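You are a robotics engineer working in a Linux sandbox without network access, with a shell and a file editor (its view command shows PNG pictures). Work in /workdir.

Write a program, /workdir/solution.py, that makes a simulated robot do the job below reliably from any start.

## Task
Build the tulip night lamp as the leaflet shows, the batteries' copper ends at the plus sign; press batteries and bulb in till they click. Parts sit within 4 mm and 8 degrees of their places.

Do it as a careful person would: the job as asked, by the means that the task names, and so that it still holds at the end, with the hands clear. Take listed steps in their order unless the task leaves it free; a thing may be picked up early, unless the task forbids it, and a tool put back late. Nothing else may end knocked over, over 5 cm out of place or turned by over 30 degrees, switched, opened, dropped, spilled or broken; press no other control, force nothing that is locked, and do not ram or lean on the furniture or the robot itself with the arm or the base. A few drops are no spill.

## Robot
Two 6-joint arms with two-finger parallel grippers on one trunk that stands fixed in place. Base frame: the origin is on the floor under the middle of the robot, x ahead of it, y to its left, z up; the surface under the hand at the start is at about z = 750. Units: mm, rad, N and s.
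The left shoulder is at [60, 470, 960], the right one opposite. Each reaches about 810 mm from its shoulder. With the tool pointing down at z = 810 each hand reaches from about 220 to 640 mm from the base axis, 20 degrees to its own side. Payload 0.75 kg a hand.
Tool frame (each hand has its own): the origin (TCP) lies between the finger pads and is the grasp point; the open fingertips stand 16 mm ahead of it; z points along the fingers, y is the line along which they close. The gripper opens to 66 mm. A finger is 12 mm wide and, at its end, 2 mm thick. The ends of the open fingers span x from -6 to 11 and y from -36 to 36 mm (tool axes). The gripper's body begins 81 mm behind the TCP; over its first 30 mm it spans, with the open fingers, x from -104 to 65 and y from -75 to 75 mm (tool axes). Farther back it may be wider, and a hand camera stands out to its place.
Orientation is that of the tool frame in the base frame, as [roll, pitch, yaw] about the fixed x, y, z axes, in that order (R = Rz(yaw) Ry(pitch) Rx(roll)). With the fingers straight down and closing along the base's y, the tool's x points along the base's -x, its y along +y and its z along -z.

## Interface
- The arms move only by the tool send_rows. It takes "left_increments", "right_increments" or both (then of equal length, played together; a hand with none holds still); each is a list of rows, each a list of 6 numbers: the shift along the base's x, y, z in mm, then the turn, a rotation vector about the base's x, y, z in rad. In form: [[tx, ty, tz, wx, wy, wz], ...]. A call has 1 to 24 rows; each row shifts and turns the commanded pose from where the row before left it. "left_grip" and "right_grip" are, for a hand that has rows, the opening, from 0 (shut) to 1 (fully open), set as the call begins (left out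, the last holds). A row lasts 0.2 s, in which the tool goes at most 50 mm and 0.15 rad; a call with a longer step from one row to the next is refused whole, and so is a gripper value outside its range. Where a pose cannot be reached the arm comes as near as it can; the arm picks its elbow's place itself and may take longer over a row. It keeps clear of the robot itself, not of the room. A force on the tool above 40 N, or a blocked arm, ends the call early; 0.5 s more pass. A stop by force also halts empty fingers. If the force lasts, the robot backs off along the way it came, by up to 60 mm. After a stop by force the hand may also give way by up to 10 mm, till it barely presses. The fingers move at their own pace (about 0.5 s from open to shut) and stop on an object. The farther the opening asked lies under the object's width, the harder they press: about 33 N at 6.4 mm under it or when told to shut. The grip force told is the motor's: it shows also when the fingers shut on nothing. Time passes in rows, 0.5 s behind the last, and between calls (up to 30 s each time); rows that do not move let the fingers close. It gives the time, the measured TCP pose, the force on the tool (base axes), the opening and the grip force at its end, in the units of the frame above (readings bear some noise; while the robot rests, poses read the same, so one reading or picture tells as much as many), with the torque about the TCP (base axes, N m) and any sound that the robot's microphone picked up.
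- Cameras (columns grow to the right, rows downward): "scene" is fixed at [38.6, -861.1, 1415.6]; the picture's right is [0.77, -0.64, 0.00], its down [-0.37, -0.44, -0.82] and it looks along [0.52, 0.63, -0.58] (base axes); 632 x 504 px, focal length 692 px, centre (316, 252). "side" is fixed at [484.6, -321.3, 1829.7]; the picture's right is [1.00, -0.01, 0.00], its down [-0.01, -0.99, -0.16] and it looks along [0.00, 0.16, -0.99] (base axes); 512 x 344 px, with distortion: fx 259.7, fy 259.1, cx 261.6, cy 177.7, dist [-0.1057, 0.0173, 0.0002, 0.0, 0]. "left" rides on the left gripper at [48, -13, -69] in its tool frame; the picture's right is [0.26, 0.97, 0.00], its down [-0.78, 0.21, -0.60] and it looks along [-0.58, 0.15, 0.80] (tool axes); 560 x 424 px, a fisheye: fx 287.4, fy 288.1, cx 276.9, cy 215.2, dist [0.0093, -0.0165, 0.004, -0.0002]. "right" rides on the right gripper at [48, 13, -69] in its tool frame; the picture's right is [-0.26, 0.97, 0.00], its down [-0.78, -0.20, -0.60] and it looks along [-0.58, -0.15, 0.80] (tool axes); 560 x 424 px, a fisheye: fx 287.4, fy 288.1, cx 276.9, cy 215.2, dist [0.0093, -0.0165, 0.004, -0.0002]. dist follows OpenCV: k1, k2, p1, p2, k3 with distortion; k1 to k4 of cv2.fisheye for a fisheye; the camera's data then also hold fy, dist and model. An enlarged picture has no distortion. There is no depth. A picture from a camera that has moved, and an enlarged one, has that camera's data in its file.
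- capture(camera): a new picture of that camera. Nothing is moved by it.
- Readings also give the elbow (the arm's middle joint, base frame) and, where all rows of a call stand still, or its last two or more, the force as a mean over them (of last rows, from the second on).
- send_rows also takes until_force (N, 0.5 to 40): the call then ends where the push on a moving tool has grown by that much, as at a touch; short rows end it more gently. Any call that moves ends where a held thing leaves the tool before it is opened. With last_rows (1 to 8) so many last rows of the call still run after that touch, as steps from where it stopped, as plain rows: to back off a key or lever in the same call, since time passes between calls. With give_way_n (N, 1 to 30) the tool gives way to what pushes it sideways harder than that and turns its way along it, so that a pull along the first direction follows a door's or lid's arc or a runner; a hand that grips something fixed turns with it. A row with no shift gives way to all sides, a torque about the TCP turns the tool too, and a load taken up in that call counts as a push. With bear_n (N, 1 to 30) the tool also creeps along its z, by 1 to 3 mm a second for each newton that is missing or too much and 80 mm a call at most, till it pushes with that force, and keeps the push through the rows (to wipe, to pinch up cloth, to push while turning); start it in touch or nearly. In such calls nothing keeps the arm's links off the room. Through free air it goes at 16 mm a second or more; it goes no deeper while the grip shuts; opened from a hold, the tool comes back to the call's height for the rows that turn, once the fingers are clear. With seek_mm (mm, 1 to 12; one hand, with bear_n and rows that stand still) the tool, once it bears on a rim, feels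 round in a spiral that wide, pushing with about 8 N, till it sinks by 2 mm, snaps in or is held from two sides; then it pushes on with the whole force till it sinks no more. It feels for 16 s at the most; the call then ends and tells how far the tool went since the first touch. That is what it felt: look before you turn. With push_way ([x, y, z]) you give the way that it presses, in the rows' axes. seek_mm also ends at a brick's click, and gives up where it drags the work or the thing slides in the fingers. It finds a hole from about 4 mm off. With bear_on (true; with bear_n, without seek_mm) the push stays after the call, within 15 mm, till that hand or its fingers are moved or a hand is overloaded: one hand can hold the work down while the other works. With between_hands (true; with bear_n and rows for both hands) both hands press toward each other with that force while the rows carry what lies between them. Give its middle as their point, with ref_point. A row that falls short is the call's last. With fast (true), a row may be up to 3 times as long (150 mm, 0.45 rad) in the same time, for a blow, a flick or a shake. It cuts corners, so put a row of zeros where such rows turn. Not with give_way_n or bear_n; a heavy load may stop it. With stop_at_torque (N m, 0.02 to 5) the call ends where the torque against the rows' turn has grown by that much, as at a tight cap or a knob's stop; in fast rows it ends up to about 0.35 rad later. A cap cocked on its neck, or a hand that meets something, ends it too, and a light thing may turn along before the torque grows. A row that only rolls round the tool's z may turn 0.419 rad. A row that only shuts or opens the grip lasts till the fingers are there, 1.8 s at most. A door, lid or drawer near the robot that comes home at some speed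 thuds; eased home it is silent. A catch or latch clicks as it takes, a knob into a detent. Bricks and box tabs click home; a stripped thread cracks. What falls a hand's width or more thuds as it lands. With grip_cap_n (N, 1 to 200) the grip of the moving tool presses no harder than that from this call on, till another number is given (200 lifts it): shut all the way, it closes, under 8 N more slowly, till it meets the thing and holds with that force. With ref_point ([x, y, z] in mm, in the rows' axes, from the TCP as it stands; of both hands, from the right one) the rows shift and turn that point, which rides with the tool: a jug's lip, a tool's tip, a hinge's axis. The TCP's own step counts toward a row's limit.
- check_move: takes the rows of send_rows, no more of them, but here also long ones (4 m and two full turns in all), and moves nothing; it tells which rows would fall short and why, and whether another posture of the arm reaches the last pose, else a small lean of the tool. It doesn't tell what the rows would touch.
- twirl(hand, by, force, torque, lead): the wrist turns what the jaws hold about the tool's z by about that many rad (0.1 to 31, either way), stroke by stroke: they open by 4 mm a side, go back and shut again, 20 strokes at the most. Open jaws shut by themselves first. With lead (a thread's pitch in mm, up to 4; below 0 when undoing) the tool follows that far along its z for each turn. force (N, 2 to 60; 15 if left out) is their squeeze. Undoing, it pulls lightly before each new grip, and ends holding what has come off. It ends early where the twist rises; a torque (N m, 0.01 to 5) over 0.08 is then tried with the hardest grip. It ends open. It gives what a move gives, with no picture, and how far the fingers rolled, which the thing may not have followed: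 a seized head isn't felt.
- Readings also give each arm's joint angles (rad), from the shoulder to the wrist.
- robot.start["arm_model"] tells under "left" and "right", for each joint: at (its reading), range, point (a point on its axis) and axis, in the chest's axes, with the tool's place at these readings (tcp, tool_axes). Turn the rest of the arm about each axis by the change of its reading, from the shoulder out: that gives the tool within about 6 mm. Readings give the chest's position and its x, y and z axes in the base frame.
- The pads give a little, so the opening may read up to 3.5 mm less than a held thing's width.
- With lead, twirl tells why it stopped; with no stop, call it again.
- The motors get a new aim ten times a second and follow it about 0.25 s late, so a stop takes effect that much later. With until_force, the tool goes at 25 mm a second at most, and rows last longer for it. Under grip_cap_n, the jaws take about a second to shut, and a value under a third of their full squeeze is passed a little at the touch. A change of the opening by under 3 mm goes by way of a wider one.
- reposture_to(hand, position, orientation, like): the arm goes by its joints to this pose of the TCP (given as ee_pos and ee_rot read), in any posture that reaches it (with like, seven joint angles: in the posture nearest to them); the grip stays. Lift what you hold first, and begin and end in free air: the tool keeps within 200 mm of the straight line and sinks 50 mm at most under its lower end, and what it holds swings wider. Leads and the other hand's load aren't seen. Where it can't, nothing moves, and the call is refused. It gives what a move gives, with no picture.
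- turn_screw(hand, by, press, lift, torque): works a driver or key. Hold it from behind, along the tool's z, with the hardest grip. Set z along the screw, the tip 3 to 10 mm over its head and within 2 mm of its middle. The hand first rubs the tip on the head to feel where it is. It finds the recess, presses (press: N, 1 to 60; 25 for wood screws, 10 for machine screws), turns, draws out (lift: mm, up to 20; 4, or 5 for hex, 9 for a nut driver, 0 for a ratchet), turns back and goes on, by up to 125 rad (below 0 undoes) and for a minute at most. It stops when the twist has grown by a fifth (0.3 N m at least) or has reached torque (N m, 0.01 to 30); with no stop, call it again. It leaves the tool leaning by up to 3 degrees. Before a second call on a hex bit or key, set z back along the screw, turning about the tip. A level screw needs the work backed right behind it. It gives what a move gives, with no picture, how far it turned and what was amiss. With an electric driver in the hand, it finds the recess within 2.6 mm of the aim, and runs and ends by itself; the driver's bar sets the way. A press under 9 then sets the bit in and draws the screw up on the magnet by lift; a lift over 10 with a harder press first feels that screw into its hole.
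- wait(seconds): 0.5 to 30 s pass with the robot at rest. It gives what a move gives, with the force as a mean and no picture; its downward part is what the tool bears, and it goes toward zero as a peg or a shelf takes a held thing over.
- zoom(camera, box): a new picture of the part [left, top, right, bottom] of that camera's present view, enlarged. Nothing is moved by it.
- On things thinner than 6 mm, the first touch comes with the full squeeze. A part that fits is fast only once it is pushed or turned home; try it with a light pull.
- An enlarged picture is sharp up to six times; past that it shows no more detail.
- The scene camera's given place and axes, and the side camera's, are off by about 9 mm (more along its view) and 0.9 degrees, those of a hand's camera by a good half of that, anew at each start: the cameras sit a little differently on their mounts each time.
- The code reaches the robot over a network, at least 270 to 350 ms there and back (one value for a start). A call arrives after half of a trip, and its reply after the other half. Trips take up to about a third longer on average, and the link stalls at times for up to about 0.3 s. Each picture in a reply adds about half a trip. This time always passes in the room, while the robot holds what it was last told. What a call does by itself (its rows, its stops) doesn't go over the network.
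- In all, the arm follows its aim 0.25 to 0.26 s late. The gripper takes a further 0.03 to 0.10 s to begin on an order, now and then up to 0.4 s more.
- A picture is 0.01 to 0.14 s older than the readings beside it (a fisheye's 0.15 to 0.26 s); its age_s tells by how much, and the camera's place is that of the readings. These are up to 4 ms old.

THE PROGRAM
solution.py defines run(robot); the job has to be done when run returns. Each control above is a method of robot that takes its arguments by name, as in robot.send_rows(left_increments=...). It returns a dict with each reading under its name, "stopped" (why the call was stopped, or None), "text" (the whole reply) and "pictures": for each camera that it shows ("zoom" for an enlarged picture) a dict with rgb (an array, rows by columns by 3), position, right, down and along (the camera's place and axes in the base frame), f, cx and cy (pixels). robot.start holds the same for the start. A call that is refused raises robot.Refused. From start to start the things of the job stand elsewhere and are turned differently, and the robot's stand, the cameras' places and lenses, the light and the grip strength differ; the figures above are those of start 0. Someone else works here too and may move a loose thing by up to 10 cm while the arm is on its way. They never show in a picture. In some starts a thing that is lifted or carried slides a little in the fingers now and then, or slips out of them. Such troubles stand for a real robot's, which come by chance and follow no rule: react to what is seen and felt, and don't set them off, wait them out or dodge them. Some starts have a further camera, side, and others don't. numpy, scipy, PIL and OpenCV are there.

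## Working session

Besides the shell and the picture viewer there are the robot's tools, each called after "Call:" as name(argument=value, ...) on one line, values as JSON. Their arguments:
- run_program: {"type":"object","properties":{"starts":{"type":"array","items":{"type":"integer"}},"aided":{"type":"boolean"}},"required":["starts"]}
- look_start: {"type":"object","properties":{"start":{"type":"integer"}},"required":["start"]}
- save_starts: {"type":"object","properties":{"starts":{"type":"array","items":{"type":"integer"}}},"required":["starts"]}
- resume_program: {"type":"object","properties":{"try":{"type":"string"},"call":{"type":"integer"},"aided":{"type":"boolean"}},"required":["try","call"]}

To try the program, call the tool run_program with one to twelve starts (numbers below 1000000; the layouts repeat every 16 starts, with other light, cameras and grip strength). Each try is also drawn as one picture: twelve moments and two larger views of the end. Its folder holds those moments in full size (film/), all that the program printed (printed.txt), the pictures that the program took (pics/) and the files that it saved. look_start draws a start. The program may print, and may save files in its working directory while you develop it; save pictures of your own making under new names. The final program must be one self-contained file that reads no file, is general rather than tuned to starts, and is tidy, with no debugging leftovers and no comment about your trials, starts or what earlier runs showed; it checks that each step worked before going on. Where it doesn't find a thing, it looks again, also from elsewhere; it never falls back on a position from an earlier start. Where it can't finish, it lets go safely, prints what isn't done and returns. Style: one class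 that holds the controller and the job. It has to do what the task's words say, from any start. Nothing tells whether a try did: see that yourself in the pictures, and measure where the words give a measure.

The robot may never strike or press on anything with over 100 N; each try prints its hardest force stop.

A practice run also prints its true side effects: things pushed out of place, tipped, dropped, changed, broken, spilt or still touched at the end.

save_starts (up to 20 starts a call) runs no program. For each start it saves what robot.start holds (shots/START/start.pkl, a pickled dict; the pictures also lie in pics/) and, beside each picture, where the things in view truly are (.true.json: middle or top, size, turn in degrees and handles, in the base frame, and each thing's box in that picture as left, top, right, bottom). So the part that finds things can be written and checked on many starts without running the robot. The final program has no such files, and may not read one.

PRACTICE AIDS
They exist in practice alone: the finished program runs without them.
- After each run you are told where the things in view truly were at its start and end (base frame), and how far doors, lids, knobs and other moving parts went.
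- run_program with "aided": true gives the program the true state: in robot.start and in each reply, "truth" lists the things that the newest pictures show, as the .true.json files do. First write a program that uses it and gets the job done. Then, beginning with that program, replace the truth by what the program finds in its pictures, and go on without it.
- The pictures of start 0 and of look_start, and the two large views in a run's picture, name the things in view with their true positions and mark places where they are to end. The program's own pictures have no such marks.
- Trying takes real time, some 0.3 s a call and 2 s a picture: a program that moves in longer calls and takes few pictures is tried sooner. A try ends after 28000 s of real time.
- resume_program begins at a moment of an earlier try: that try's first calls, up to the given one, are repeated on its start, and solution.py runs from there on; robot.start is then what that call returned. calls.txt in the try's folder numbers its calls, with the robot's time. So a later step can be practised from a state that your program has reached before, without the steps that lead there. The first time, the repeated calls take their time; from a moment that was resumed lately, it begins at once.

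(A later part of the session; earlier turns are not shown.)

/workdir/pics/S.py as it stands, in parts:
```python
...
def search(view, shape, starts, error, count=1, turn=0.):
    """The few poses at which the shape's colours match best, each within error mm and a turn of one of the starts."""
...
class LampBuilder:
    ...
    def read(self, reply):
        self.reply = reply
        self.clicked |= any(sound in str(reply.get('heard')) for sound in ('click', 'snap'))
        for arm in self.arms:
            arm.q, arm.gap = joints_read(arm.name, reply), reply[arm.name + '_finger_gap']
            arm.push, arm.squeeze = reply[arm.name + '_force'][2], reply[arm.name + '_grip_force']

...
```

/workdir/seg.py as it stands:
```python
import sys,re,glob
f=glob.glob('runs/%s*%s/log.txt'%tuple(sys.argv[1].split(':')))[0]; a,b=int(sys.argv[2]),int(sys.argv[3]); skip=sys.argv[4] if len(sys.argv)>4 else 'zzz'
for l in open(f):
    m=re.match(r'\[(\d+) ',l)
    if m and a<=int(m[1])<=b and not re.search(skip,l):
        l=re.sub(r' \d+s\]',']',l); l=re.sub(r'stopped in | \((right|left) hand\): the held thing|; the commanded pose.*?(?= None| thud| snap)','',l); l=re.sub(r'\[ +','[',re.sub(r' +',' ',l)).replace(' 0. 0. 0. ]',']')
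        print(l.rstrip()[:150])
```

```bash
cd /workdir && cat > t7.py <<'E'
import re,glob
for f in sorted(glob.glob('runs/02[3578]_*/log.txt')):
    L=open(f).read().split('\n')
    for i,l in enumerate(L):
        if 'plan ring' in l:
            seg=[]
            for m in L[i+1:]:
                if 'plan ' in m or '=== ' in m: break
                seg.append(m)
            out=[]
            for j,m in enumerate(seg):
                g=re.search(r'gap ([\d.]+) g([-\d.]+)',m)
                if g and re.search(r'mv . \[0\. 0\. 0\. 0\. 0\. 0\.\]',m): out.append('%s/%s'%(g[1],g[2]))
                if 'picked' in m:
                    gg=[re.search(r'gap ([\d.]+) g([-\d.]+)',x) for x in seg[:j]]; gg=[x for x in gg if x]
                    out.append('P' +('+ %s/%s'%(gg[-1][1],gg[-1][2]) if 'True' in m else '-'))
                if 'sunk' in m: out.append('sunk'+m.split()[-1])
                if 'seated' in m: out.append('s'+'/'.join(m.split()[-3:-1]))
                if 'checked' in m: out.append('c'+'/'.join(m.split()[-3:]))
                if 'lost' in m: out.append('LOST')
                if 'DROP' in m: out.append('DROP')
                if '## offset' in m: out.append('OFFS')
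            print(f[5:8]+':'+f.split('start')[1].split('/')[0],l.split('cost')[1].replace('final ','').replace('lean','l').replace('gap','g')[:40],' '.join(out)[:130])
E
python3 t7.py
```

```text
Traceback (most recent call last):
  File "/workdir/t7.py", line 16, in <module>
    out.append('P' +('+ %s/%s'%(gg[-1][1],gg[-1][2]) if 'True' in m else '-'))
                                ~~^^^^
IndexError: list index out of range
```

```bash
cd /workdir && sed -i "s/if 'True' in m else '-'/if 'True' in m and gg else '-'/; s/02\[3578\]/02[578]/" t7.py && python3 t7.py
```

```text
025:64  4.6 l 15 g 48 33.2/3.4 32.7/0.6 P+ 32.7/1.7 LOST sunk2.3 s1.1/0.56
025:64  4.7 l 30 g 48 33.7/4.2 LOST 48.6/0.2 P-
025:65  7.1 via [290.9 -35.1 750. ] l -0 g 39 24.8/1.6 P+ 24.8/1.9 sunk2.36 s2.56/0.78 38.7/0.1
025:65  3.4 l 30 g 39 24.5/1.7 P+ 24.5/1.4 sunk0.09 s0.62/2.34 38.4/0.1 cTrue/1.55/0.66
025:65  3.7 l 30 g 39 24.4/1.4 38.6/0.0
025:65  3.9 via [301.5 -87.5 750. ] l 30 g 39 25.4/2.3 25.1/1.2 P+ 25.1/1.6 sunk2.62 s3.13/0.79 39.1/0.0
025:65  2.9 l 30 g 39 25.4/1.3 25.2/0.9 P+ 25.2/1.2 sunk2.99 LOST s3.76/0.59
025:65  inf l -0 g 39 
025:66  4.6 l -15 g 48 33.7/4.5 32.5/1.3 P+ 32.5/0.7 sunk2.05 s1.95/0.28 47.5/0.0 cTrue/0.69/0.67
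025:66  0.1 l -0 g 39 24.0/3.3 39.0/0.0
025:66  1.4 via [ 357.3 -122.5  750. ] l -15 g  25.6/2.4 24.9/1.3 P+ 24.9/2.0 sunk1.88 s1.8/0.25 39.1/0.0
025:66  1.2 l -15 g 39 26.0/3.5 25.0/1.1 P+ 25.0/1.3 sunk2.39 s2.65/0.83 38.9/0.0 cTrue/0.9/0.45
025:66  1.3 via [ 357.3 -122.5  750. ] l -15 g  24.1/6.2 LOST 38.9/0.1 P-
025:66  0.1 l -0 g 39 36.7/0.0 25.1/4.2 LOST 39.4/0.0 P-
025:67  2.8 l 30 g 39 24.8/2.5 P+ 24.5/1.8 sunk2.28 s4.32/1.58 39.6/0.0 cTrue/1.37/0.61
025:67  0.0 l -0 g 39 24.4/3.4 24.4/3.3 39.5/0.1
025:67  0.2 via [284.6  39.9 758. ] l 15 g 39 25.3/3.9 25.0/1.8 P+ 25.0/1.8 sunk2.05 s2.6/3.53 38.9/0.1
025:67  0.3 l 15 g 39 24.4/0.3 24.9/1.6 P+ 24.9/1.2 sunk1.82 s4.94/2.67 38.9/0.1 cTrue/1.76/3.4
025:67  0.2 via [284.6  39.9 758. ] l 15 g 39 23.9/5.4 LOST 38.7/0.0 P-
025:69  0.6 l -0 g 39 24.9/1.1 P+ 24.9/2.3 sunk2.11 s4.09/3.17 38.6/0.1 cTrue/0.79/2.91
025:69  0.1 l -0 g 39 24.5/1.4 39.4/0.1
025:69  0.0 via [355.5 -92.5 750. ] l -0 g 39 25.2/1.8 25.2/1.9 P+ 25.2/1.0 sunk2.37 s2.81/0.62 38.2/0.1
025:69  0.1 l -0 g 39 25.5/1.8 24.9/0.9 P+ 24.9/1.4 sunk2.4 s1.95/1.02 39.3/0.1 cTrue/0.86/0.56
025:69  0.1 via [355.5 -92.5 750. ] l -0 g 39 24.6/3.7 24.2/2.6 LOST 39.5/0.0 P-
025:70  1.4 l -15 g 39 24.4/3.2 P+ 24.3/2.2 sunk0.5 s1.52/0.78 39.4/0.1 cTrue/0.73/0.86
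025:70  1.0 l 15 g 39 24.2/1.9 38.5/0.1
025:70  2.1 l 30 g 39 24.3/3.1 LOST 39.4/0.0 P-
025:70  1.2 via [ 332.1 -144.9  750. ] l 15 g 3 25.8/2.6 25.1/1.1 P+ 25.1/0.9 sunk0.72 s3.38/1.02 38.8/0.0
025:70  1.1 l 15 g 39 25.2/1.0 25.3/1.7 P+ 25.3/1.0 LOST sunk11.61 s12.16/0.85
025:70  6.4 via [ 332.1 -144.9  750. ] l -15 g  25.1/1.4 P+ 25.0/0.6 sunk1.32 s2.64/0.8 38.8/0.0
025:70  4.5 l 30 g 39 25.1/2.6 25.1/1.3 P+ 25.1/1.3 sunk7.2 s6.7/4.73 25.1/0.9 sunk8.05 s10.7/5.23 LOST
025:70  1.7 l -15 g 39 25.4/2.6 24.8/1.6 P+ 24.8/1.4 sunk0.61 s1.47/1.32 38.8/0.1 cTrue/4.57/2.96
025:70  0.4 via [ 332.1 -144.9  750. ] l 15 g 3 P-
025:72  3.6 l 30 g 39 25.0/0.9 24.6/1.8 P+ 24.8/1.9 sunk2.68 s2.81/1.2 39.8/0.1 cTrue/1.55/1.02
025:72  0.2 l 15 g 39 26.2/3.2 24.5/3.4 39.4/0.0
025:72  0.3 via [ 365.3 -122.5  750. ] l 15 g 3 25.7/2.4 25.0/1.4 P+ 25.0/1.1 sunk1.78 s2.15/0.42 39.4/0.2
025:72  1.4 l 15 g 39 25.7/1.5 24.8/0.9 P+ 24.8/1.1 sunk1.83 s2.38/2.67 39.0/0.0 cTrue/1.65/0.99
025:72  0.3 via [ 365.3 -122.5  750. ] l 15 g 3 24.4/5.3 LOST 39.4/0.0 P-
025:73  0.7 l -0 g 39 26.4/0.2 24.7/3.3 P+ 24.4/1.9 sunk2.17 s2.18/0.93 39.3/0.0 cTrue/1.17/0.98
025:73  0.1 l -0 g 39 31.3/8.1 24.6/6.3 39.1/0.0
025:73  0.1 via [346.5 -72.5 750. ] l -0 g 39 25.6/3.3 24.9/0.8 P+ 24.9/1.7 LOST sunk3.02 s3.58/0.88
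025:73  0.1 l -0 g 39 25.4/3.4 25.0/1.1 P+ 25.0/1.2 sunk0.55 s1.11/3.12 38.1/0.2 cTrue/3.39/3.1
025:73  0.1 via [390.2 -72.5 750. ] l -0 g 39 29.9/0.1 24.9/4.1 LOST 39.3/0.0 P-
025:74  8.3 via [421.2   5.1 758. ] l 15 g 39 24.7/1.8 P+ 24.7/2.2 sunk2.57 s3.26/2.06 38.5/0.1
025:74  2.2 l 15 g 39 24.8/3.0 24.5/1.9 P+ 24.5/2.0 sunk13.85 s15.05/24.96 24.1/1.2 LOST 47.4/0.1
025:74  5.3 l 30 g 48 35.2/0.0 32.7/1.5 P+ 32.7/1.7 sunk1.67 s2.2/2.91 47.3/0.0 cTrue/1.6/3.74
025:74  2.2 l 30 g 39 25.0/2.6 24.9/4.6 39.1/0.2
025:74  1.7 via [ 376.2 -159.9  750. ] l 15 g 3 25.6/1.5 25.3/1.3 P+ 25.2/0.9 sunk-0.3 s2.61/1.15 39.1/0.2
025:74  2.0 l 15 g 39 25.2/1.3 25.2/0.8 P+ 25.2/0.9 sunk-0.96 s0.93/2.21 39.0/0.0 cTrue/0.62/1.89
025:74  2.2 via [425.6   2.5 758. ] l 30 g 39 25.0/3.2 24.9/3.1 LOST 38.8/0.1 P-
025:77  0.4 l 15 g 39 24.5/1.3 P+ 24.5/1.8 sunk11.69 s14.95/10.42 sunk24.86 s24.65/0.58 sunk2.39 s3.53/0.64 39.3/0.1 cTrue/1.03/1.42
025:77  0.4 l 15 g 39 24.5/1.8 39.0/0.0
025:77  2.7 l -0 g 39 24.3/1.2 P+ 24.7/1.4 LOST sunk2.1 s2.42/0.89
025:77  3.8 l 30 g 39 24.4/0.9 P+ 24.4/2.3 sunk18.05 s17.88/5.56 sunk25.67 s26.08/0.84 sunk9.15 s16.43/18.44 LOST sunk11.03 s11.41/0.7
025:77  0.8 l -0 g 39 24.1/2.2 P+ 24.1/1.5 sunk20.04 s17.59/15.17 LOST sunk2.23 s1.96/0.8
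025:78  12.9 via [314.5  -9.9 750. ] l 30 g 48 33.2/1.7 32.8/1.2 P+ 32.9/1.6 sunk2.56 s2.67/0.49 47.9/0.1
025:78  2.6 l 30 g 39 25.0/1.7 24.8/1.0 LOST 38.7/0.1 P-
025:78  4.7 l 30 g 33 24.7/1.6 P+ 24.7/1.8 sunk2.17 s4.41/1.79 32.5/0.0 cTrue/0.79/0.76
025:78  2.3 l 30 g 39 P-
025:78  3.8 l 30 g 33 
025:78  4.1 l -30 g 39 
027:75  0.1 l -0 g 39 24.7/2.4 P+ 24.7/1.3 OFFS sunk1.49 s2.62/2.55 38.7/0.1 cTrue/0.64/2.51
027:75  0.1 l -0 g 39 24.3/1.8 LOST 39.5/0.0 P-
027:80  4.3 l 15 g 47 31.4/2.6 31.3/1.8 P+ 31.3/2.2 OFFS sunk2.11 s3.04/1.71 46.7/0.0 cTrue/0.86/2.68
027:80  4.6 l 30 g 47 32.2/1.6 P+ 32.2/1.7 OFFS sunk1.86 s4.33/27.31 47.0/0.0
027:81  7.2 via [291.7 -36.5 750. ] l 15 g 39 24.8/2.2 24.7/1.9 P+ 24.7/2.1 sunk2.17 s2.59/1.65 38.8/0.1
027:81  2.8 l 30 g 39 25.0/2.0 P+ 25.0/1.7 OFFS 47.6/0.1
027:81  4.1 l -30 g 39 25.5/2.0 24.9/1.8 P+ 24.8/1.8 sunk1.62 s2.96/0.58 38.7/0.0 cTrue/0.57/1.71
027:81  2.4 l 30 g 39 26.5/4.1 25.3/3.9 24.4/0.0 P+ 24.4/0.0 OFFS LOST
027:82  3.2 l -0 g 39 20.4/4.6 24.6/2.4 P+ 24.6/1.7 OFFS sunk1.31 s2.35/4.68 39.4/0.0 cTrue/0.35/5.13
027:82  0.3 l 15 g 39 27.6/5.3 22.8/27.5 LOST 39.2/0.1 P-
027:84  0.7 l -0 g 39 24.3/0.1 24.8/2.2 P+ 24.6/1.6 OFFS sunk1.27 s1.91/1.68 39.2/0.0 cTrue/0.75/0.84
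027:84  0.2 l -0 g 39 36.6/1.1 24.1/5.0 P+ 24.2/2.2 OFFS sunk8.95 s7.02/36.7 39.0/0.0
027:86  1.6 l -15 g 39 25.8/3.6 24.1/0.6 P+ 24.2/0.6 OFFS sunk1.71 s2.71/2.54 39.2/0.1 cTrue/1.22/3.09
027:86  1.5 l 15 g 39 27.2/0.1 37.0/0.0 38.8/0.1 P-
027:87  0.8 l -15 g 39 24.7/1.4 P+ 24.6/1.6 OFFS sunk1.21 s4.09/1.07 38.2/0.1 cTrue/0.93/5.42
027:87  0.5 l 15 g 39 24.5/2.7 P+ 24.4/2.1 OFFS sunk0.6 s1.89/0.88 39.1/0.1
027:87  11.3 via [292.5  33.9 758. ] l 30 g 47 34.7/0.1 32.6/3.8 P+ 31.9/1.1 sunk1.4 s2.45/0.57 47.0/0.0
027:87  0.9 l 15 g 39 P- LOST LOST
027:88  3.6 l 30 g 39 24.7/0.9 24.7/1.7 P+ 24.7/1.1 OFFS sunk1.11 LOST s1.41/0.65 39.3/0.2 cFalse/0.27/0.11
027:92  1.1 l -0 g 39 24.4/2.8 P+ 24.4/1.3 OFFS sunk2.11 s4.07/4.07 39.5/0.2 cTrue/3.46/3.94
027:92  0.0 l -0 g 39 29.1/26.0 38.9/0.0 P-
027:94  12.5 via [336.3  20.1 750. ] l 30 g 47 32.2/1.1 P+ 32.2/1.7 sunk1.56 s1.74/2.5 47.1/0.0
027:94  2.3 l 30 g 39 24.8/1.4 P+ 24.8/1.9 OFFS sunk15.7 s18.73/32.49 38.8/0.1 cNone/0.63/0.04
027:95  1.1 l 15 g 39 24.3/0.9 24.7/2.5 P+ 24.5/1.7 OFFS sunk8.87 s11.38/6.67 39.4/0.1 cTrue/11.26/12.74
027:95  0.1 l -0 g 39 24.5/1.8 24.4/1.7 39.5/0.0
027:95  0.2 l -0 g 39 36.9/0.2 22.9/25.3 P+ 23.6/0.0 OFFS LOST
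028:100  0.7 l -0 g 39 25.2/4.4 P+ 24.6/1.3 OFFS sunk4.36 s5.08/2.0 39.3/0.0 cTrue/0.79/1.26
028:101  2.4 l -15 g 39 24.6/2.6 P+ 24.5/1.8 DROP 24.6/0.0 24.6/0.0 LOST
028:101  108.4 l -0 g 39 P-
028:101  43.4 l -15 g 39 25.1/2.3 P+ 24.9/1.7 OFFS sunk2.95 s2.26/2.14 39.0/0.1 cTrue/0.75/0.26
028:102  1.7 l -15 g 39 24.5/0.2 24.6/2.4 P+ 24.5/2.0 DROP LOST LOST LOST
028:103  24.7 via [ 437.5 -294.5  750. ] l -15 g 24.4/1.7 P+ 24.4/1.5 sunk5.38 s7.43/12.33 sunk7.92 s8.53/3.81 sunk9.2 s9.26/1.45 sunk9.28 s9.45/1.04 sunk9.4 s9.57/0.92 48.4/0.1
028:103  0.4 l 15 g 39 24.1/2.5 24.1/2.2 P+ 24.1/2.7 DROP LOST
028:103  307.7 via [ 446.3 -299.5  766.5] l -160 P-
028:103  275.1 via [ 446.3 -299.5  766.5] l -160 P-
028:103  277.2 via [ 446.3 -299.5  766.5] l -160 P-
028:103  181.2 via [ 446.3 -299.5  766.5] l -160 P-
028:103  129.8 via [ 446.3 -299.5  750. ] l 15 g P-
028:103  180.4 l -30 g 41 P-
028:103  157.5 l -30 g 41 P-
028:104  4.9 l 30 g 39 25.1/2.0 24.8/1.3 P+ 24.4/0.1 OFFS LOST 24.4/0.0
028:104  4.8 l 30 g 39 25.0/1.9 24.7/1.5 P+ 24.3/0.1 LOST 24.3/0.2
028:104  3.5 l 30 g 39 25.1/2.6 24.6/1.7 P+ 24.8/1.4 sunk1.69 s1.64/0.86 38.9/0.1 cTrue/0.21/1.76
028:105  0.8 l -0 g 39 24.6/2.4 P+ 24.4/2.1 DROP LOST LOST LOST
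028:107  0.1 l -0 g 39 24.5/1.6 P+ 24.5/2.0 OFFS sunk0.86 s2.79/3.14 38.4/0.0 cTrue/1.17/4.28
028:96  4.5 l 15 g 47 31.3/0.3 32.0/2.0 P+ 32.0/1.9 DROP LOST
028:96  205.9 l 30 g 47 34.9/0.1 34.1/1.9 P+ 33.0/4.7 OFFS 31.9/1.4 sunk2.18 s2.66/6.31 47.1/0.1 cTrue/1.08/3.49
028:97  7.0 via [290.  -36.5 750. ] l -0 g 39 24.3/1.4 P+ 24.5/1.9 sunk1.69 s2.87/1.1 38.4/0.1
028:97  3.9 l 30 g 39 25.1/4.2 24.7/1.5 P+ 24.7/1.6 DROP 23.8/0.9 sunk1.35 s3.39/4.23 38.9/0.1 cTrue/4.54/5.88
028:98  4.5 l -0 g 47 31.7/0.1 31.5/4.1 LOST 47.1/0.1 P-
028:98  5.2 l -0 g 41 35.0/0.1 31.6/0.0 LOST 40.9/0.0 P-
028:98  5.5 l -0 g 47 29.9/3.8 31.4/1.4 P+ 32.0/2.0 OFFS sunk0.97 s14.03/4.84 46.7/0.1 cTrue/4.69/0.93
028:98  0.3 l 15 g 39 23.9/6.5 22.9/22.6 LOST 38.9/0.1 P-
028:98  0.5 l -0 g 39 27.1/0.0 36.7/3.0 39.2/0.1 P-
028:99  2.7 l 30 g 39 24.7/1.7 P+ 24.7/1.8 DROP 24.8/0.0 24.8/0.0 LOST 24.8/0.0
028:99  295.4 l -45 g 37 P- LOST LOST
```

```bash
cd /workdir && for s in 99 105 102; do echo == $s; grep -A400 'DROP ring' runs/028_start$s/log.txt | grep -v ' mv ' | sed 's/  */ /g' | awk '!/fit detect/ || $6>0.5' | cut -c1-170 | head -24; grep 'truth' runs/028_start$s/log.txt | tail -1; done
```

```text
== 99
[496 1190s] #### DROP ring 1 [ 324. -201.2 985.2]
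[501 1195s] fit track dome 0.91 moved [0. 0.1 0.2 0. 0. 0. ] vs [ 1.8 -1.1 -0.1]
[501 1195s] fit slid ring 0.23 moved [ 4.4 -0.6 4.3 -14.3 18.9 -3.2] vs [-76.8 -13.4 227.2]
[501 1195s] lost ring [ 315.4 -198.8 927.7]
[502 1200s] placed False
[504 1204s] fit find ring 0.51 moved [-19.6 -13.5 -10.1 -7.3 43.5 -0.5] vs [-106.8 -24.3 154.5]
[509 1204s] fit detect ring 0.52 moved [ 1.2 -25.2 6.1 23.2 14.3 170.3] vs [223. -1. 27.1]
[512 1204s] fit detect ring 0.62 moved [ 2. 0.7 6.4 2.8 43.2 40.5] vs [219.9 13.3 34.3]
[513 1204s] fit detect ring 0.52 moved [ 14.4 -14.5 -24.7 33.1 -17.2 -102.9] vs [ 4.3 -4. 1. ]
[516 1204s] fit detect ring 0.52 moved [ 12. 7.7 -1.3 -19.9 -7.7 69.6] vs [228.9 192.2 41.3]
[522 1306s] fit find ring 0.36 moved [ 3.4 -25.9 -1.5 -39. 23.4 -2.9] vs [-85.8 -33.8 162.6]
[527 1306s] fit detect ring 0.68 moved [ 6.7 -21.4 7.6 -0. 0.7 177.2] vs [223.4 0.5 29.8]
[530 1306s] fit detect ring 0.53 moved [ 0.8 2.2 -4.8 -10.6 42.6 -77.2] vs [208. 190.3 44.1]
[532 1306s] fit detect ring 0.53 moved [ -0.9 9.6 1.1 -0.6 1.6 -180. ] vs [215.5 190.5 44.8]
[538 1399s] fit find ring 0.58 moved [-8.9 0.2 -4.7 -7.1 38. -3.2] vs [219.6 1.4 22.4]
[543 1399s] fit detect ring 0.60 moved [ 13.8 12.8 -20.2 -33.3 36.2 -118.1] vs [215.9 12.1 22.3]
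[547 1443s] fit detect ring 0.82 moved [ -2.6 -18.1 5.7 50. 68.1 138.5] vs [ 6.8 0.5 -6.5]
[548 1443s] fit detect ring 0.59 moved [ 5.3 8.1 4.6 -25.3 40.9 -4.9] vs [ 6. 4.2 -3.1]
[549 1443s] fit detect ring 0.64 moved [-13.3 -12.2 15.2 6.9 -6.7 114.4] vs [-2. 4.3 18.4]
[551 1443s] fit detect ring 0.59 moved [ 14.1 5.6 -17.9 -43. 34.9 -20.2] vs [ 5.8 1.7 -0.3]
[552 1443s] fit detect ring 0.69 moved [ -9.3 -12.5 2.6 -1.6 -3.4 114.7] vs [-7.5 6. 32. ]
[555 1443s] fit detect ring 0.66 moved [ -0.4 -17.3 -19.8 -1.8 0.3 114.5] vs [-8.8 6. 35.2]
[557 1510s] fit find ring 0.79 moved [ 14.8 2.5 -13.9 -8. 13.8 6.3] vs [ 5.5 8.4 16. ]
[560 1522s] fit track ring 0.35 moved [-0.7 -5.7 -7.8 10.1 4.9 -0.3] vs [4.2 3.9 8.5]
[760 2622s] truth [('pink bow ', [411.0, -184.0, 766.0], -56.0, 90)]
== 105
[473 1130s] #### DROP ring entry [ 292.3 -168.2 958.1]
[476 1133s] fit track dome 0.93 moved [-0.3 -0.2 -0.9 -0. -0. -0. ] vs [-3.1 -2.8 0.6]
[476 1133s] fit held ring 0.00 moved [ 0. -0. 0. 0. 0. 0.] vs [ 87.3 2.7 208. ]
[476 1133s] lost ring [ 292.9 -168.5 928.1]
[477 1140s] placed False
[479 1143s] fit find ring 0.48 moved [ 24.5 -10.9 -8.2 12.7 -38.3 0.4] vs [108.4 -10.1 166. ]
[482 1151s] fit find ring 0.48 moved [ 26.2 -7. -7. 6.8 -38.3 2.2] vs [110.1 -5.8 167.4]
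[489 1167s] fit detect ring 0.66 moved [ 18.3 11.1 -17.4 -5.6 40.8 -53.6] vs [452.2 245.8 13.9]
[492 1167s] fit detect ring 0.64 moved [ -0.5 -0.1 -19.6 -16.3 -8.5 80.7] vs [438.7 239.8 20.8]
[493 1167s] fit detect ring 0.55 moved [ -2.9 5.5 3.5 0.9 -37.4 31.7] vs [409.1 40.9 43.7]
[494 1167s] fit detect ring 0.53 moved [ 9.3 -1.6 -18.3 -8.7 45.1 -70.1] vs [412.9 218.6 39.3]
[495 1167s] fit detect ring 0.60 moved [-1.1 12.8 5.2 11. 13.5 7.6] vs [384. 46. 61.1]
[496 1167s] fit detect ring 0.75 moved [ 18.2 16.3 -29.5 -49.8 17.6 -164.8] vs [426.3 226.2 23.7]
[497 1167s] fit detect ring 0.67 moved [ 13. -14.4 -7.9 0.4 0. 2.3] vs [402.8 14.3 44.9]
[500 1235s] fit find ring 0.57 moved [ 2.5 -4. 9.5 -0.5 0.2 -0.1] vs [428.8 222.1 33.2]
[503 1235s] fit detect ring 0.60 moved [ -0.5 7.6 12.2 -13. -12.6 -64.2] vs [502.1 347.8 13. ]
[504 1235s] fit detect ring 0.51 moved [ 22.8 -21.4 12.7 0.2 0.6 -153.9] vs [516.7 339.5 24.7]
[505 1235s] fit detect ring 0.68 moved [-16.6 -20.4 11.2 -1.5 -2.1 147. ] vs [428.5 217.6 42.6]
[508 1235s] fit detect ring 0.60 moved [-12.8 -13.9 6.8 0.1 0.1 58.4] vs [434.3 217.7 44.7]
[510 1235s] fit detect ring 0.65 moved [ 29.9 -6.2 -3.7 14.4 -15.4 -107. ] vs [430.3 219.8 51.5]
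[511 1235s] fit detect ring 0.68 moved [23. 8.9 -7.5 11.5 -7. 80.9] vs [435.2 221.8 45.8]
[512 1235s] fit detect ring 0.55 moved [13. -3. 7.6 1.1 0.6 6.1] vs [399.9 37.7 60.4]
[518 1325s] fit detect ring 0.69 moved [ 28.5 4.1 -15.3 15.1 18.8 -88. ] vs [458.7 240.1 15.5]
[521 1325s] fit detect ring 0.66 moved [ -1.1 -22. -1. 17.5 0.4 -90.3] vs [424.3 220.4 35.6]
[598 1792s] truth [('pink bow ', [200.0, -171.0, 757.0], -95.0, 0)]
== 102
[697 1844s] #### DROP ring entry [ 559.5 -192.8 957.3]
[700 1848s] fit track dome 0.79 moved [ 0.1 0.1 -0.2 -0. -0. 0. ] vs [-6.4 -3.4 -0.8]
[700 1848s] fit slid ring 0.90 moved [ 1.6 -0.7 -9.5 0. -17.4 -3.2] vs [-6. -3.1 3.4]
[703 1856s] fit track dome 0.78 moved [ 0.3 0.4 0.9 0.2 -0.1 -0. ] vs [-6.3 -3.3 0. ]
[703 1856s] fit slid ring 0.27 moved [ 13.4 9.3 -2.6 0.2 -33. -0.9] vs [-21.7 -11.2 11.4]
[703 1856s] lost ring [ 533.7 -210.7 750. ]
[704 1861s] placed False
[707 1870s] fit find ring 0.00 moved [-17.8 9.4 14. 0. 0. 0. ] vs [ -49.3 -11.3 -176.7]
[710 1876s] fit find ring 0.00 moved [-18.6 14.2 7.4 0. 0. 0. ] vs [ -50.1 -6.5 -183.4]
[728 1929s] fit detect ring 0.51 moved [ -7.7 -1.6 11.7 38.5 46.3 -101.7] vs [-305.6 -592.3 -177.1]
[730 1929s] fit detect ring 0.56 moved [ 7.1 -20.5 -16.6 27.3 56.3 -121.4] vs [-234.4 -612.7 -203.9]
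[731 1929s] fit detect ring 0.62 moved [-12.8 -4. -7.7 2.8 -73.2 163. ] vs [-305.7 -607.7 -200. ]
[732 1929s] fit detect ring 0.61 moved [ 10.3 5.5 3. 4.7 -76.7 156.8] vs [-190.3 -600.1 -189.1]
[733 1929s] fit detect ring 0.58 moved [ -12.6 7.8 2.3 1.9 65.4 -163.2] vs [-249.8 -599.2 -190.1]
[734 1929s] fit detect ring 0.71 moved [-13. -25.3 -12.5 3.7 57.5 170.1] vs [-305.7 -605.3 -196.5]
[735 1929s] fit detect ring 0.54 moved [-19.9 -3.7 -7.8 -32. 9. -3. ] vs [-223.3 -596.8 -182.7]
[736 1929s] fit detect ring 0.66 moved [-21.3 -15. -24. -29.9 -31.9 10.4] vs [-255.8 -607.7 -198.3]
[739 1985s] fit detect ring 0.76 moved [ -7. -7.2 2.9 36.1 40.3 -100.1] vs [-299.9 -588.2 -185.8]
[740 1985s] fit detect ring 0.54 moved [ -3.2 -10.9 -5.7 19.4 -49.7 126.4] vs [-197.2 -592.5 -192.1]
[741 1985s] fit detect ring 0.80 moved [ -9.5 -9.7 -17.7 40.4 -30.5 75.4] vs [-302.3 -602.8 -205.5]
[742 1985s] fit detect ring 0.69 moved [ 8.2 4.4 0.9 3.3 -74.8 160.5] vs [-189.7 -592.2 -191.3]
[743 1985s] fit detect ring 0.79 moved [-22.1 -13.5 -21. -32.1 -24.4 8. ] vs [-307.3 -597. -195.4]
[744 1985s] fit detect ring 0.62 moved [ 8.5 2.9 0. -33.8 2.5 -1.5] vs [-191.8 -581. -174.6]
[746 2032s] fit find ring 0.49 moved [ 6.4 1.9 6.8 3.2 -0. -0.5] vs [-293.6 -586.6 -179.2]
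[865 2754s] truth [('pink bow ', [560.0, -190.0, 949.0], -95.0, 15)]
```

```bash
cd /workdir && for s in 101 96 103; do echo == $s; grep -A400 'DROP ring' runs/028_start$s/log.txt | grep -v ' mv ' | sed 's/  */ /g' | awk '!/fit detect/ || $6>0.5' | cut -c1-170 | head -16; grep 'things' runs/028_start$s/log.txt | cut -c1-200| sed 's/  */ /g'; done
```

```text
== 101
[505 1164s] #### DROP ring 1 [ 492.2 -227.5 960.4]
[510 1169s] fit track dome 0.93 moved [ 0. -0.4 -0.5 0.1 -0.2 -0. ] vs [ 0.5 -6.3 -0.2]
[510 1169s] fit slid ring 0.10 moved [-9.1 0.5 -6.5 7.4 36.1 -2.3] vs [-81.3 10. 200.5]
[510 1169s] lost ring [ 490.8 -227.6 751. ]
[511 1175s] placed False
[513 1181s] fit find ring 0.00 moved [-18.5 12.6 -10.2 0. 0. 0. ] vs [-94.3 23. -8.3]
[518 1181s] fit detect ring 0.62 moved [ -5.6 -10. 15.1 0.5 3.2 -172.6] vs [76.7 27.3 46.5]
[521 1181s] fit detect ring 0.58 moved [-11.3 -1.4 25.4 18.1 9.4 -54.9] vs [62.4 33. 62. ]
[523 1181s] fit detect ring 0.62 moved [ 8.7 -19.3 -8.8 0.4 3.6 -173.9] vs [76.1 30.4 48.7]
[530 1181s] fit detect ring 0.66 moved [ 4.1 -26.8 -5.1 17.2 -9.3 124.1] vs [70.6 31.2 59. ]
[533 1302s] fit find ring 0.00 moved [-18.5 13. -9.6 0. 0. 0. ] vs [-94.3 23.5 -7.6]
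[535 1302s] fit detect ring 0.51 moved [-14.3 -27.6 -8. -1.4 1. 74.2] vs [ 3.6 -12.6 -2.7]
[536 1302s] fit detect ring 0.58 moved [ -22.8 0.1 -1.1 -0.2 -0. -116.7] vs [ 4.7 -9.6 -0.3]
[537 1302s] fit detect ring 0.57 moved [ 22.1 -16.1 -16.1 -24.4 -1.8 -19. ] vs [29.7 -4.7 -0.4]
[547 1302s] fit detect ring 0.54 moved [ -0.2 -19.4 -3.2 -0.6 0.1 -35.8] vs [35.7 37.2 49.5]
[558 1417s] fit detect ring 0.53 moved [-9.4 14.9 -0.9 -0.5 0.4 63.8] vs [-1.9 -6.2 4.4]
[68 199s] things stand[0. 0. 0.] foot[ 481. -223. 750.] board[314. 67. 750.] leaflet[ 600. -120. 750.] tulip[346. 146. 758.] tulip[355. 72. 758.] tulip[364. -3. 758.] battery[417. 67. 753.] batt
== 96
[513 1192s] #### DROP ring entry [ 569.6 -195.1 958.4]
[516 1195s] fit track dome 0.95 moved [ 0.1 0. -0.1 0. -0. -0. ] vs [-5.3 2.4 0.3]
[516 1195s] fit slid ring 0.07 moved [ -7.1 -2.9 -5.6 2.9 -32. 1.4] vs [ 3.4 -93.3 202.8]
[516 1195s] lost ring [ 569.7 -195.7 928.1]
[517 1200s] placed False
[519 1203s] fit find ring 0.20 moved [ 4.2 -15.9 2.3 -40.1 4. -0.1] vs [ 19.9 -102.4 176.5]
[521 1203s] fit detect ring 0.84 moved [ 8.3 -14.9 -4.6 0.5 0.4 -146.8] vs [-6. 4. 0.7]
[523 1213s] fit find ring 0.84 moved [ 0.1 -0.9 1.5 -0.2 0.2 0.1] vs [-5.9 3.1 2.2]
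[526 1226s] fit track ring 0.90 moved [ 0.1 0.2 0.7 -0.1 0. -0. ] vs [-5.8 3.3 2.9]
[526 1226s] plan ring [ 551. -101. 751.6] right cost 205.9 final lean 30 gap 47
[528 1233s] fit track ring 0.82 moved [-0.3 -0.3 -0.5 -0.1 0. -0. ] vs [-6.1 3. 2.4]
[541 1254s] ! right stopped in row 3 (right hand): the held thing left the tool; the commanded pose is now the None F [ 0.8 0.8 -1.1]
[543 1258s] ! right stopped in row 2 (right hand): the held thing left the tool; the commanded pose is now the None F [ 0.9 -0.5 0. ]
[544 1260s] ! right stopped in row 2 (right hand): the held thing left the tool; the commanded pose is now the None F [1. 1.5 0.8]
[546 1261s] fit held ring 0.73 moved [ 1. 0.5 -0.5 0.5 1.1 1. ] vs [-4.9 3.2 1.6]
[546 1261s] picked True
[76 213s] things stand[0. 0. 0.] foot[ 568. -196. 750.] board[428. 31. 750.] leaflet[ 670. -120. 750.] tulip[461. 110. 758.] tulip[469. 35. 758.] tulip[476. -39. 758.] battery[ 412. -209. 752.] b
== 103
[741 1620s] #### DROP ring 0.8 [ 505.7 -148. 992.9]
[746 1626s] fit track dome 0.95 moved [-0.5 -0.2 0. 0. 0. 0. ] vs [ 0.5 -6.7 0.8]
[746 1626s] fit held ring 0.00 moved [0. 0. 0. 0. 0. 0.] vs [-80.5 17.5 216. ]
[746 1626s] lost ring [ 495.9 -143.7 923.8]
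[747 1633s] placed False
[749 1637s] fit find ring 0.00 moved [-17.2 9.9 14.4 0. -0. 0. ] vs [-98.4 32.2 189.5]
[751 1637s] fit detect ring 0.76 moved [ 0.8 -4. -2.6 -0.2 0.9 -106.8] vs [-1. -7.6 2.7]
[753 1637s] fit detect ring 0.79 moved [-1.7 9.7 -0.5 0.7 -0.1 71.1] vs [-1.1 -7.1 0.3]
[757 1637s] fit detect ring 0.72 moved [ 10.7 -1.2 -23.8 -0.4 1.1 -111.7] vs [-0.9 -6.9 7.6]
[760 1637s] fit detect ring 0.75 moved [ 8.9 14.8 -21.2 1. 0.1 71.2] vs [-0.4 -6.9 5.6]
[763 1637s] fit detect ring 0.59 moved [-14.4 -3.6 13.8 1.1 -22.5 82. ] vs [55.3 28.4 53.9]
[766 1637s] fit detect ring 0.60 moved [ 20.2 1.2 -44.8 -0.6 2.4 -100.1] vs [-1.5 -8. 12.6]
[768 1637s] fit detect ring 0.56 moved [ 13.5 22.5 -6.3 -41.7 26.7 -160.7] vs [ 68. 216.4 46.1]
[769 1637s] fit detect ring 0.74 moved [ 19. 17.3 -44.7 1.4 0.6 71.2] vs [-0.5 -7. 8.1]
[771 1637s] fit detect ring 0.74 moved [ 10.2 0.8 -13.9 45.6 3.7 -94.1] vs [ 58.1 209.7 48.1]
[775 1799s] fit find ring 0.82 moved [ 1.1 0.8 -1.6 -1. -0.3 0.5] vs [ 0. -6.5 -1.4]
[78 256s] things stand[0. 0. 0.] foot[ 496. -142. 750.] board[299. 37. 750.] leaflet[600. -60. 750.] tulip[342. 111. 758.] tulip[340. 36. 758.] tulip[339. -39. 758.] battery[389. 301. 761.] battery
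```

```bash
cd /workdir && grep -B3 'picked True' runs/02[2-8]_*/log.txt | grep -E 'fit (held|slid)' | sed 's/  */ /g' | awk '{k=$5; n[k]++; if($6<0.62) print}END{for(k in n) print k,n[k]}' | cut -c1-170; python3 seg.py 028:102 362 400 ' mv |detect' | cut -c1-140
```

```text
runs/023_start37/log.txt-[509 1148s] fit slid ring 0.51 moved [ -3. 1.7 -18.7 23.7 -16.6 1.3] vs [-4.9 -5. 22.6]
runs/023_start38/log.txt-[182 429s] fit held battery 0.58 moved [ 0.5 -0.4 -0.3 0. 0. 0.1] vs [-5.6 -3. 1. ]
runs/023_start45/log.txt-[569 1313s] fit slid ring 0.60 moved [ 1.8 3. -16.5 28.5 18.4 -0.7] vs [ 4.3 -2.8 21.5]
runs/024_start52/log.txt-[541 1228s] fit slid bulb 0.53 moved [ 3.8 1.8 17.8 20.8 11.3 -3.6] vs [6.7 4.4 6.4]
runs/025_start70/log.txt-[168 388s] fit held battery 0.54 moved [ 0.1 0.5 1.4 0.2 -0.1 -0.9] vs [-6.4 -4.6 2.1]
runs/027_start84/log.txt-[252 668s] fit slid bulb 0.42 moved [ 4.8 0.5 -3.3 3.7 1.8 -2. ] vs [ 7.4 1.6 -5. ]
runs/027_start86/log.txt-[162 412s] fit held battery 0.33 moved [-0.5 -0.1 1.8 -1.1 0.4 -0.9] vs [-7.6 -6.2 2.5]
runs/027_start95/log.txt-[530 1225s] fit slid ring 0.54 moved [-13.2 9.6 -5.2 2.5 31.2 -1.5] vs [-6.9 7.4 34.4]
runs/028_start102/log.txt-[377 939s] fit held tulip 0.15 moved [-1. 1. 0.2 0.5 -0.1 -0.4] vs [ 19.2 -13.9 -0.2]
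runs/028_start104/log.txt-[136 403s] fit held battery 0.57 moved [-0.3 -0.2 -0.1 -0.2 -0. -0.1] vs [-4.3 3.3 -1.4]
runs/028_start104/log.txt-[873 1998s] fit slid ring 0.54 moved [-13.3 -8.5 -12.9 -15.4 30.9 1.7] vs [-16.6 -1.9 20.5]
runs/028_start98/log.txt-[311 880s] fit slid bulb 0.46 moved [ -8. -5.7 -14.1 -25.9 16.2 3.7] vs [-13.4 -1. -2.4]
battery 157
ring 126
bulb 78
deck 67
dome 44
tulip 174
[363] fit find tulip 0.91 moved [-3. -6. -0.3 -0.8 0.6 0.5] vs [-7.5 -1.1 0.6]
[365] fit track tulip 0.88 moved [-1.8 -2. -0.5 1.4 -1.1 -0.6] vs [-9. -3.6 1.7]
[365] plan tulip [497.6 -12.6 752.6] left cost 16.9 via [381.7 -258.2 752.3] lean 40 gap 63
[369] fit track tulip 0.92 moved [3.5 -1. -1. 0.1 -0. -0.2] vs [-5.4 -4.7 0.7]
[377] fit held tulip 0.15 moved [-1. 1. 0.2 0.5 -0.1 -0.4] vs [19.2 -13.9 -0.2]
[377] picked True
[382] fit held tulip 0.18 moved [2.1 0.4 -0.3 -0.1 -1.2 -0. ] vs [-17.9 -21.3 2.3]
[398] ! left None thud, thud, thud F [0. 0. -3.1]
```

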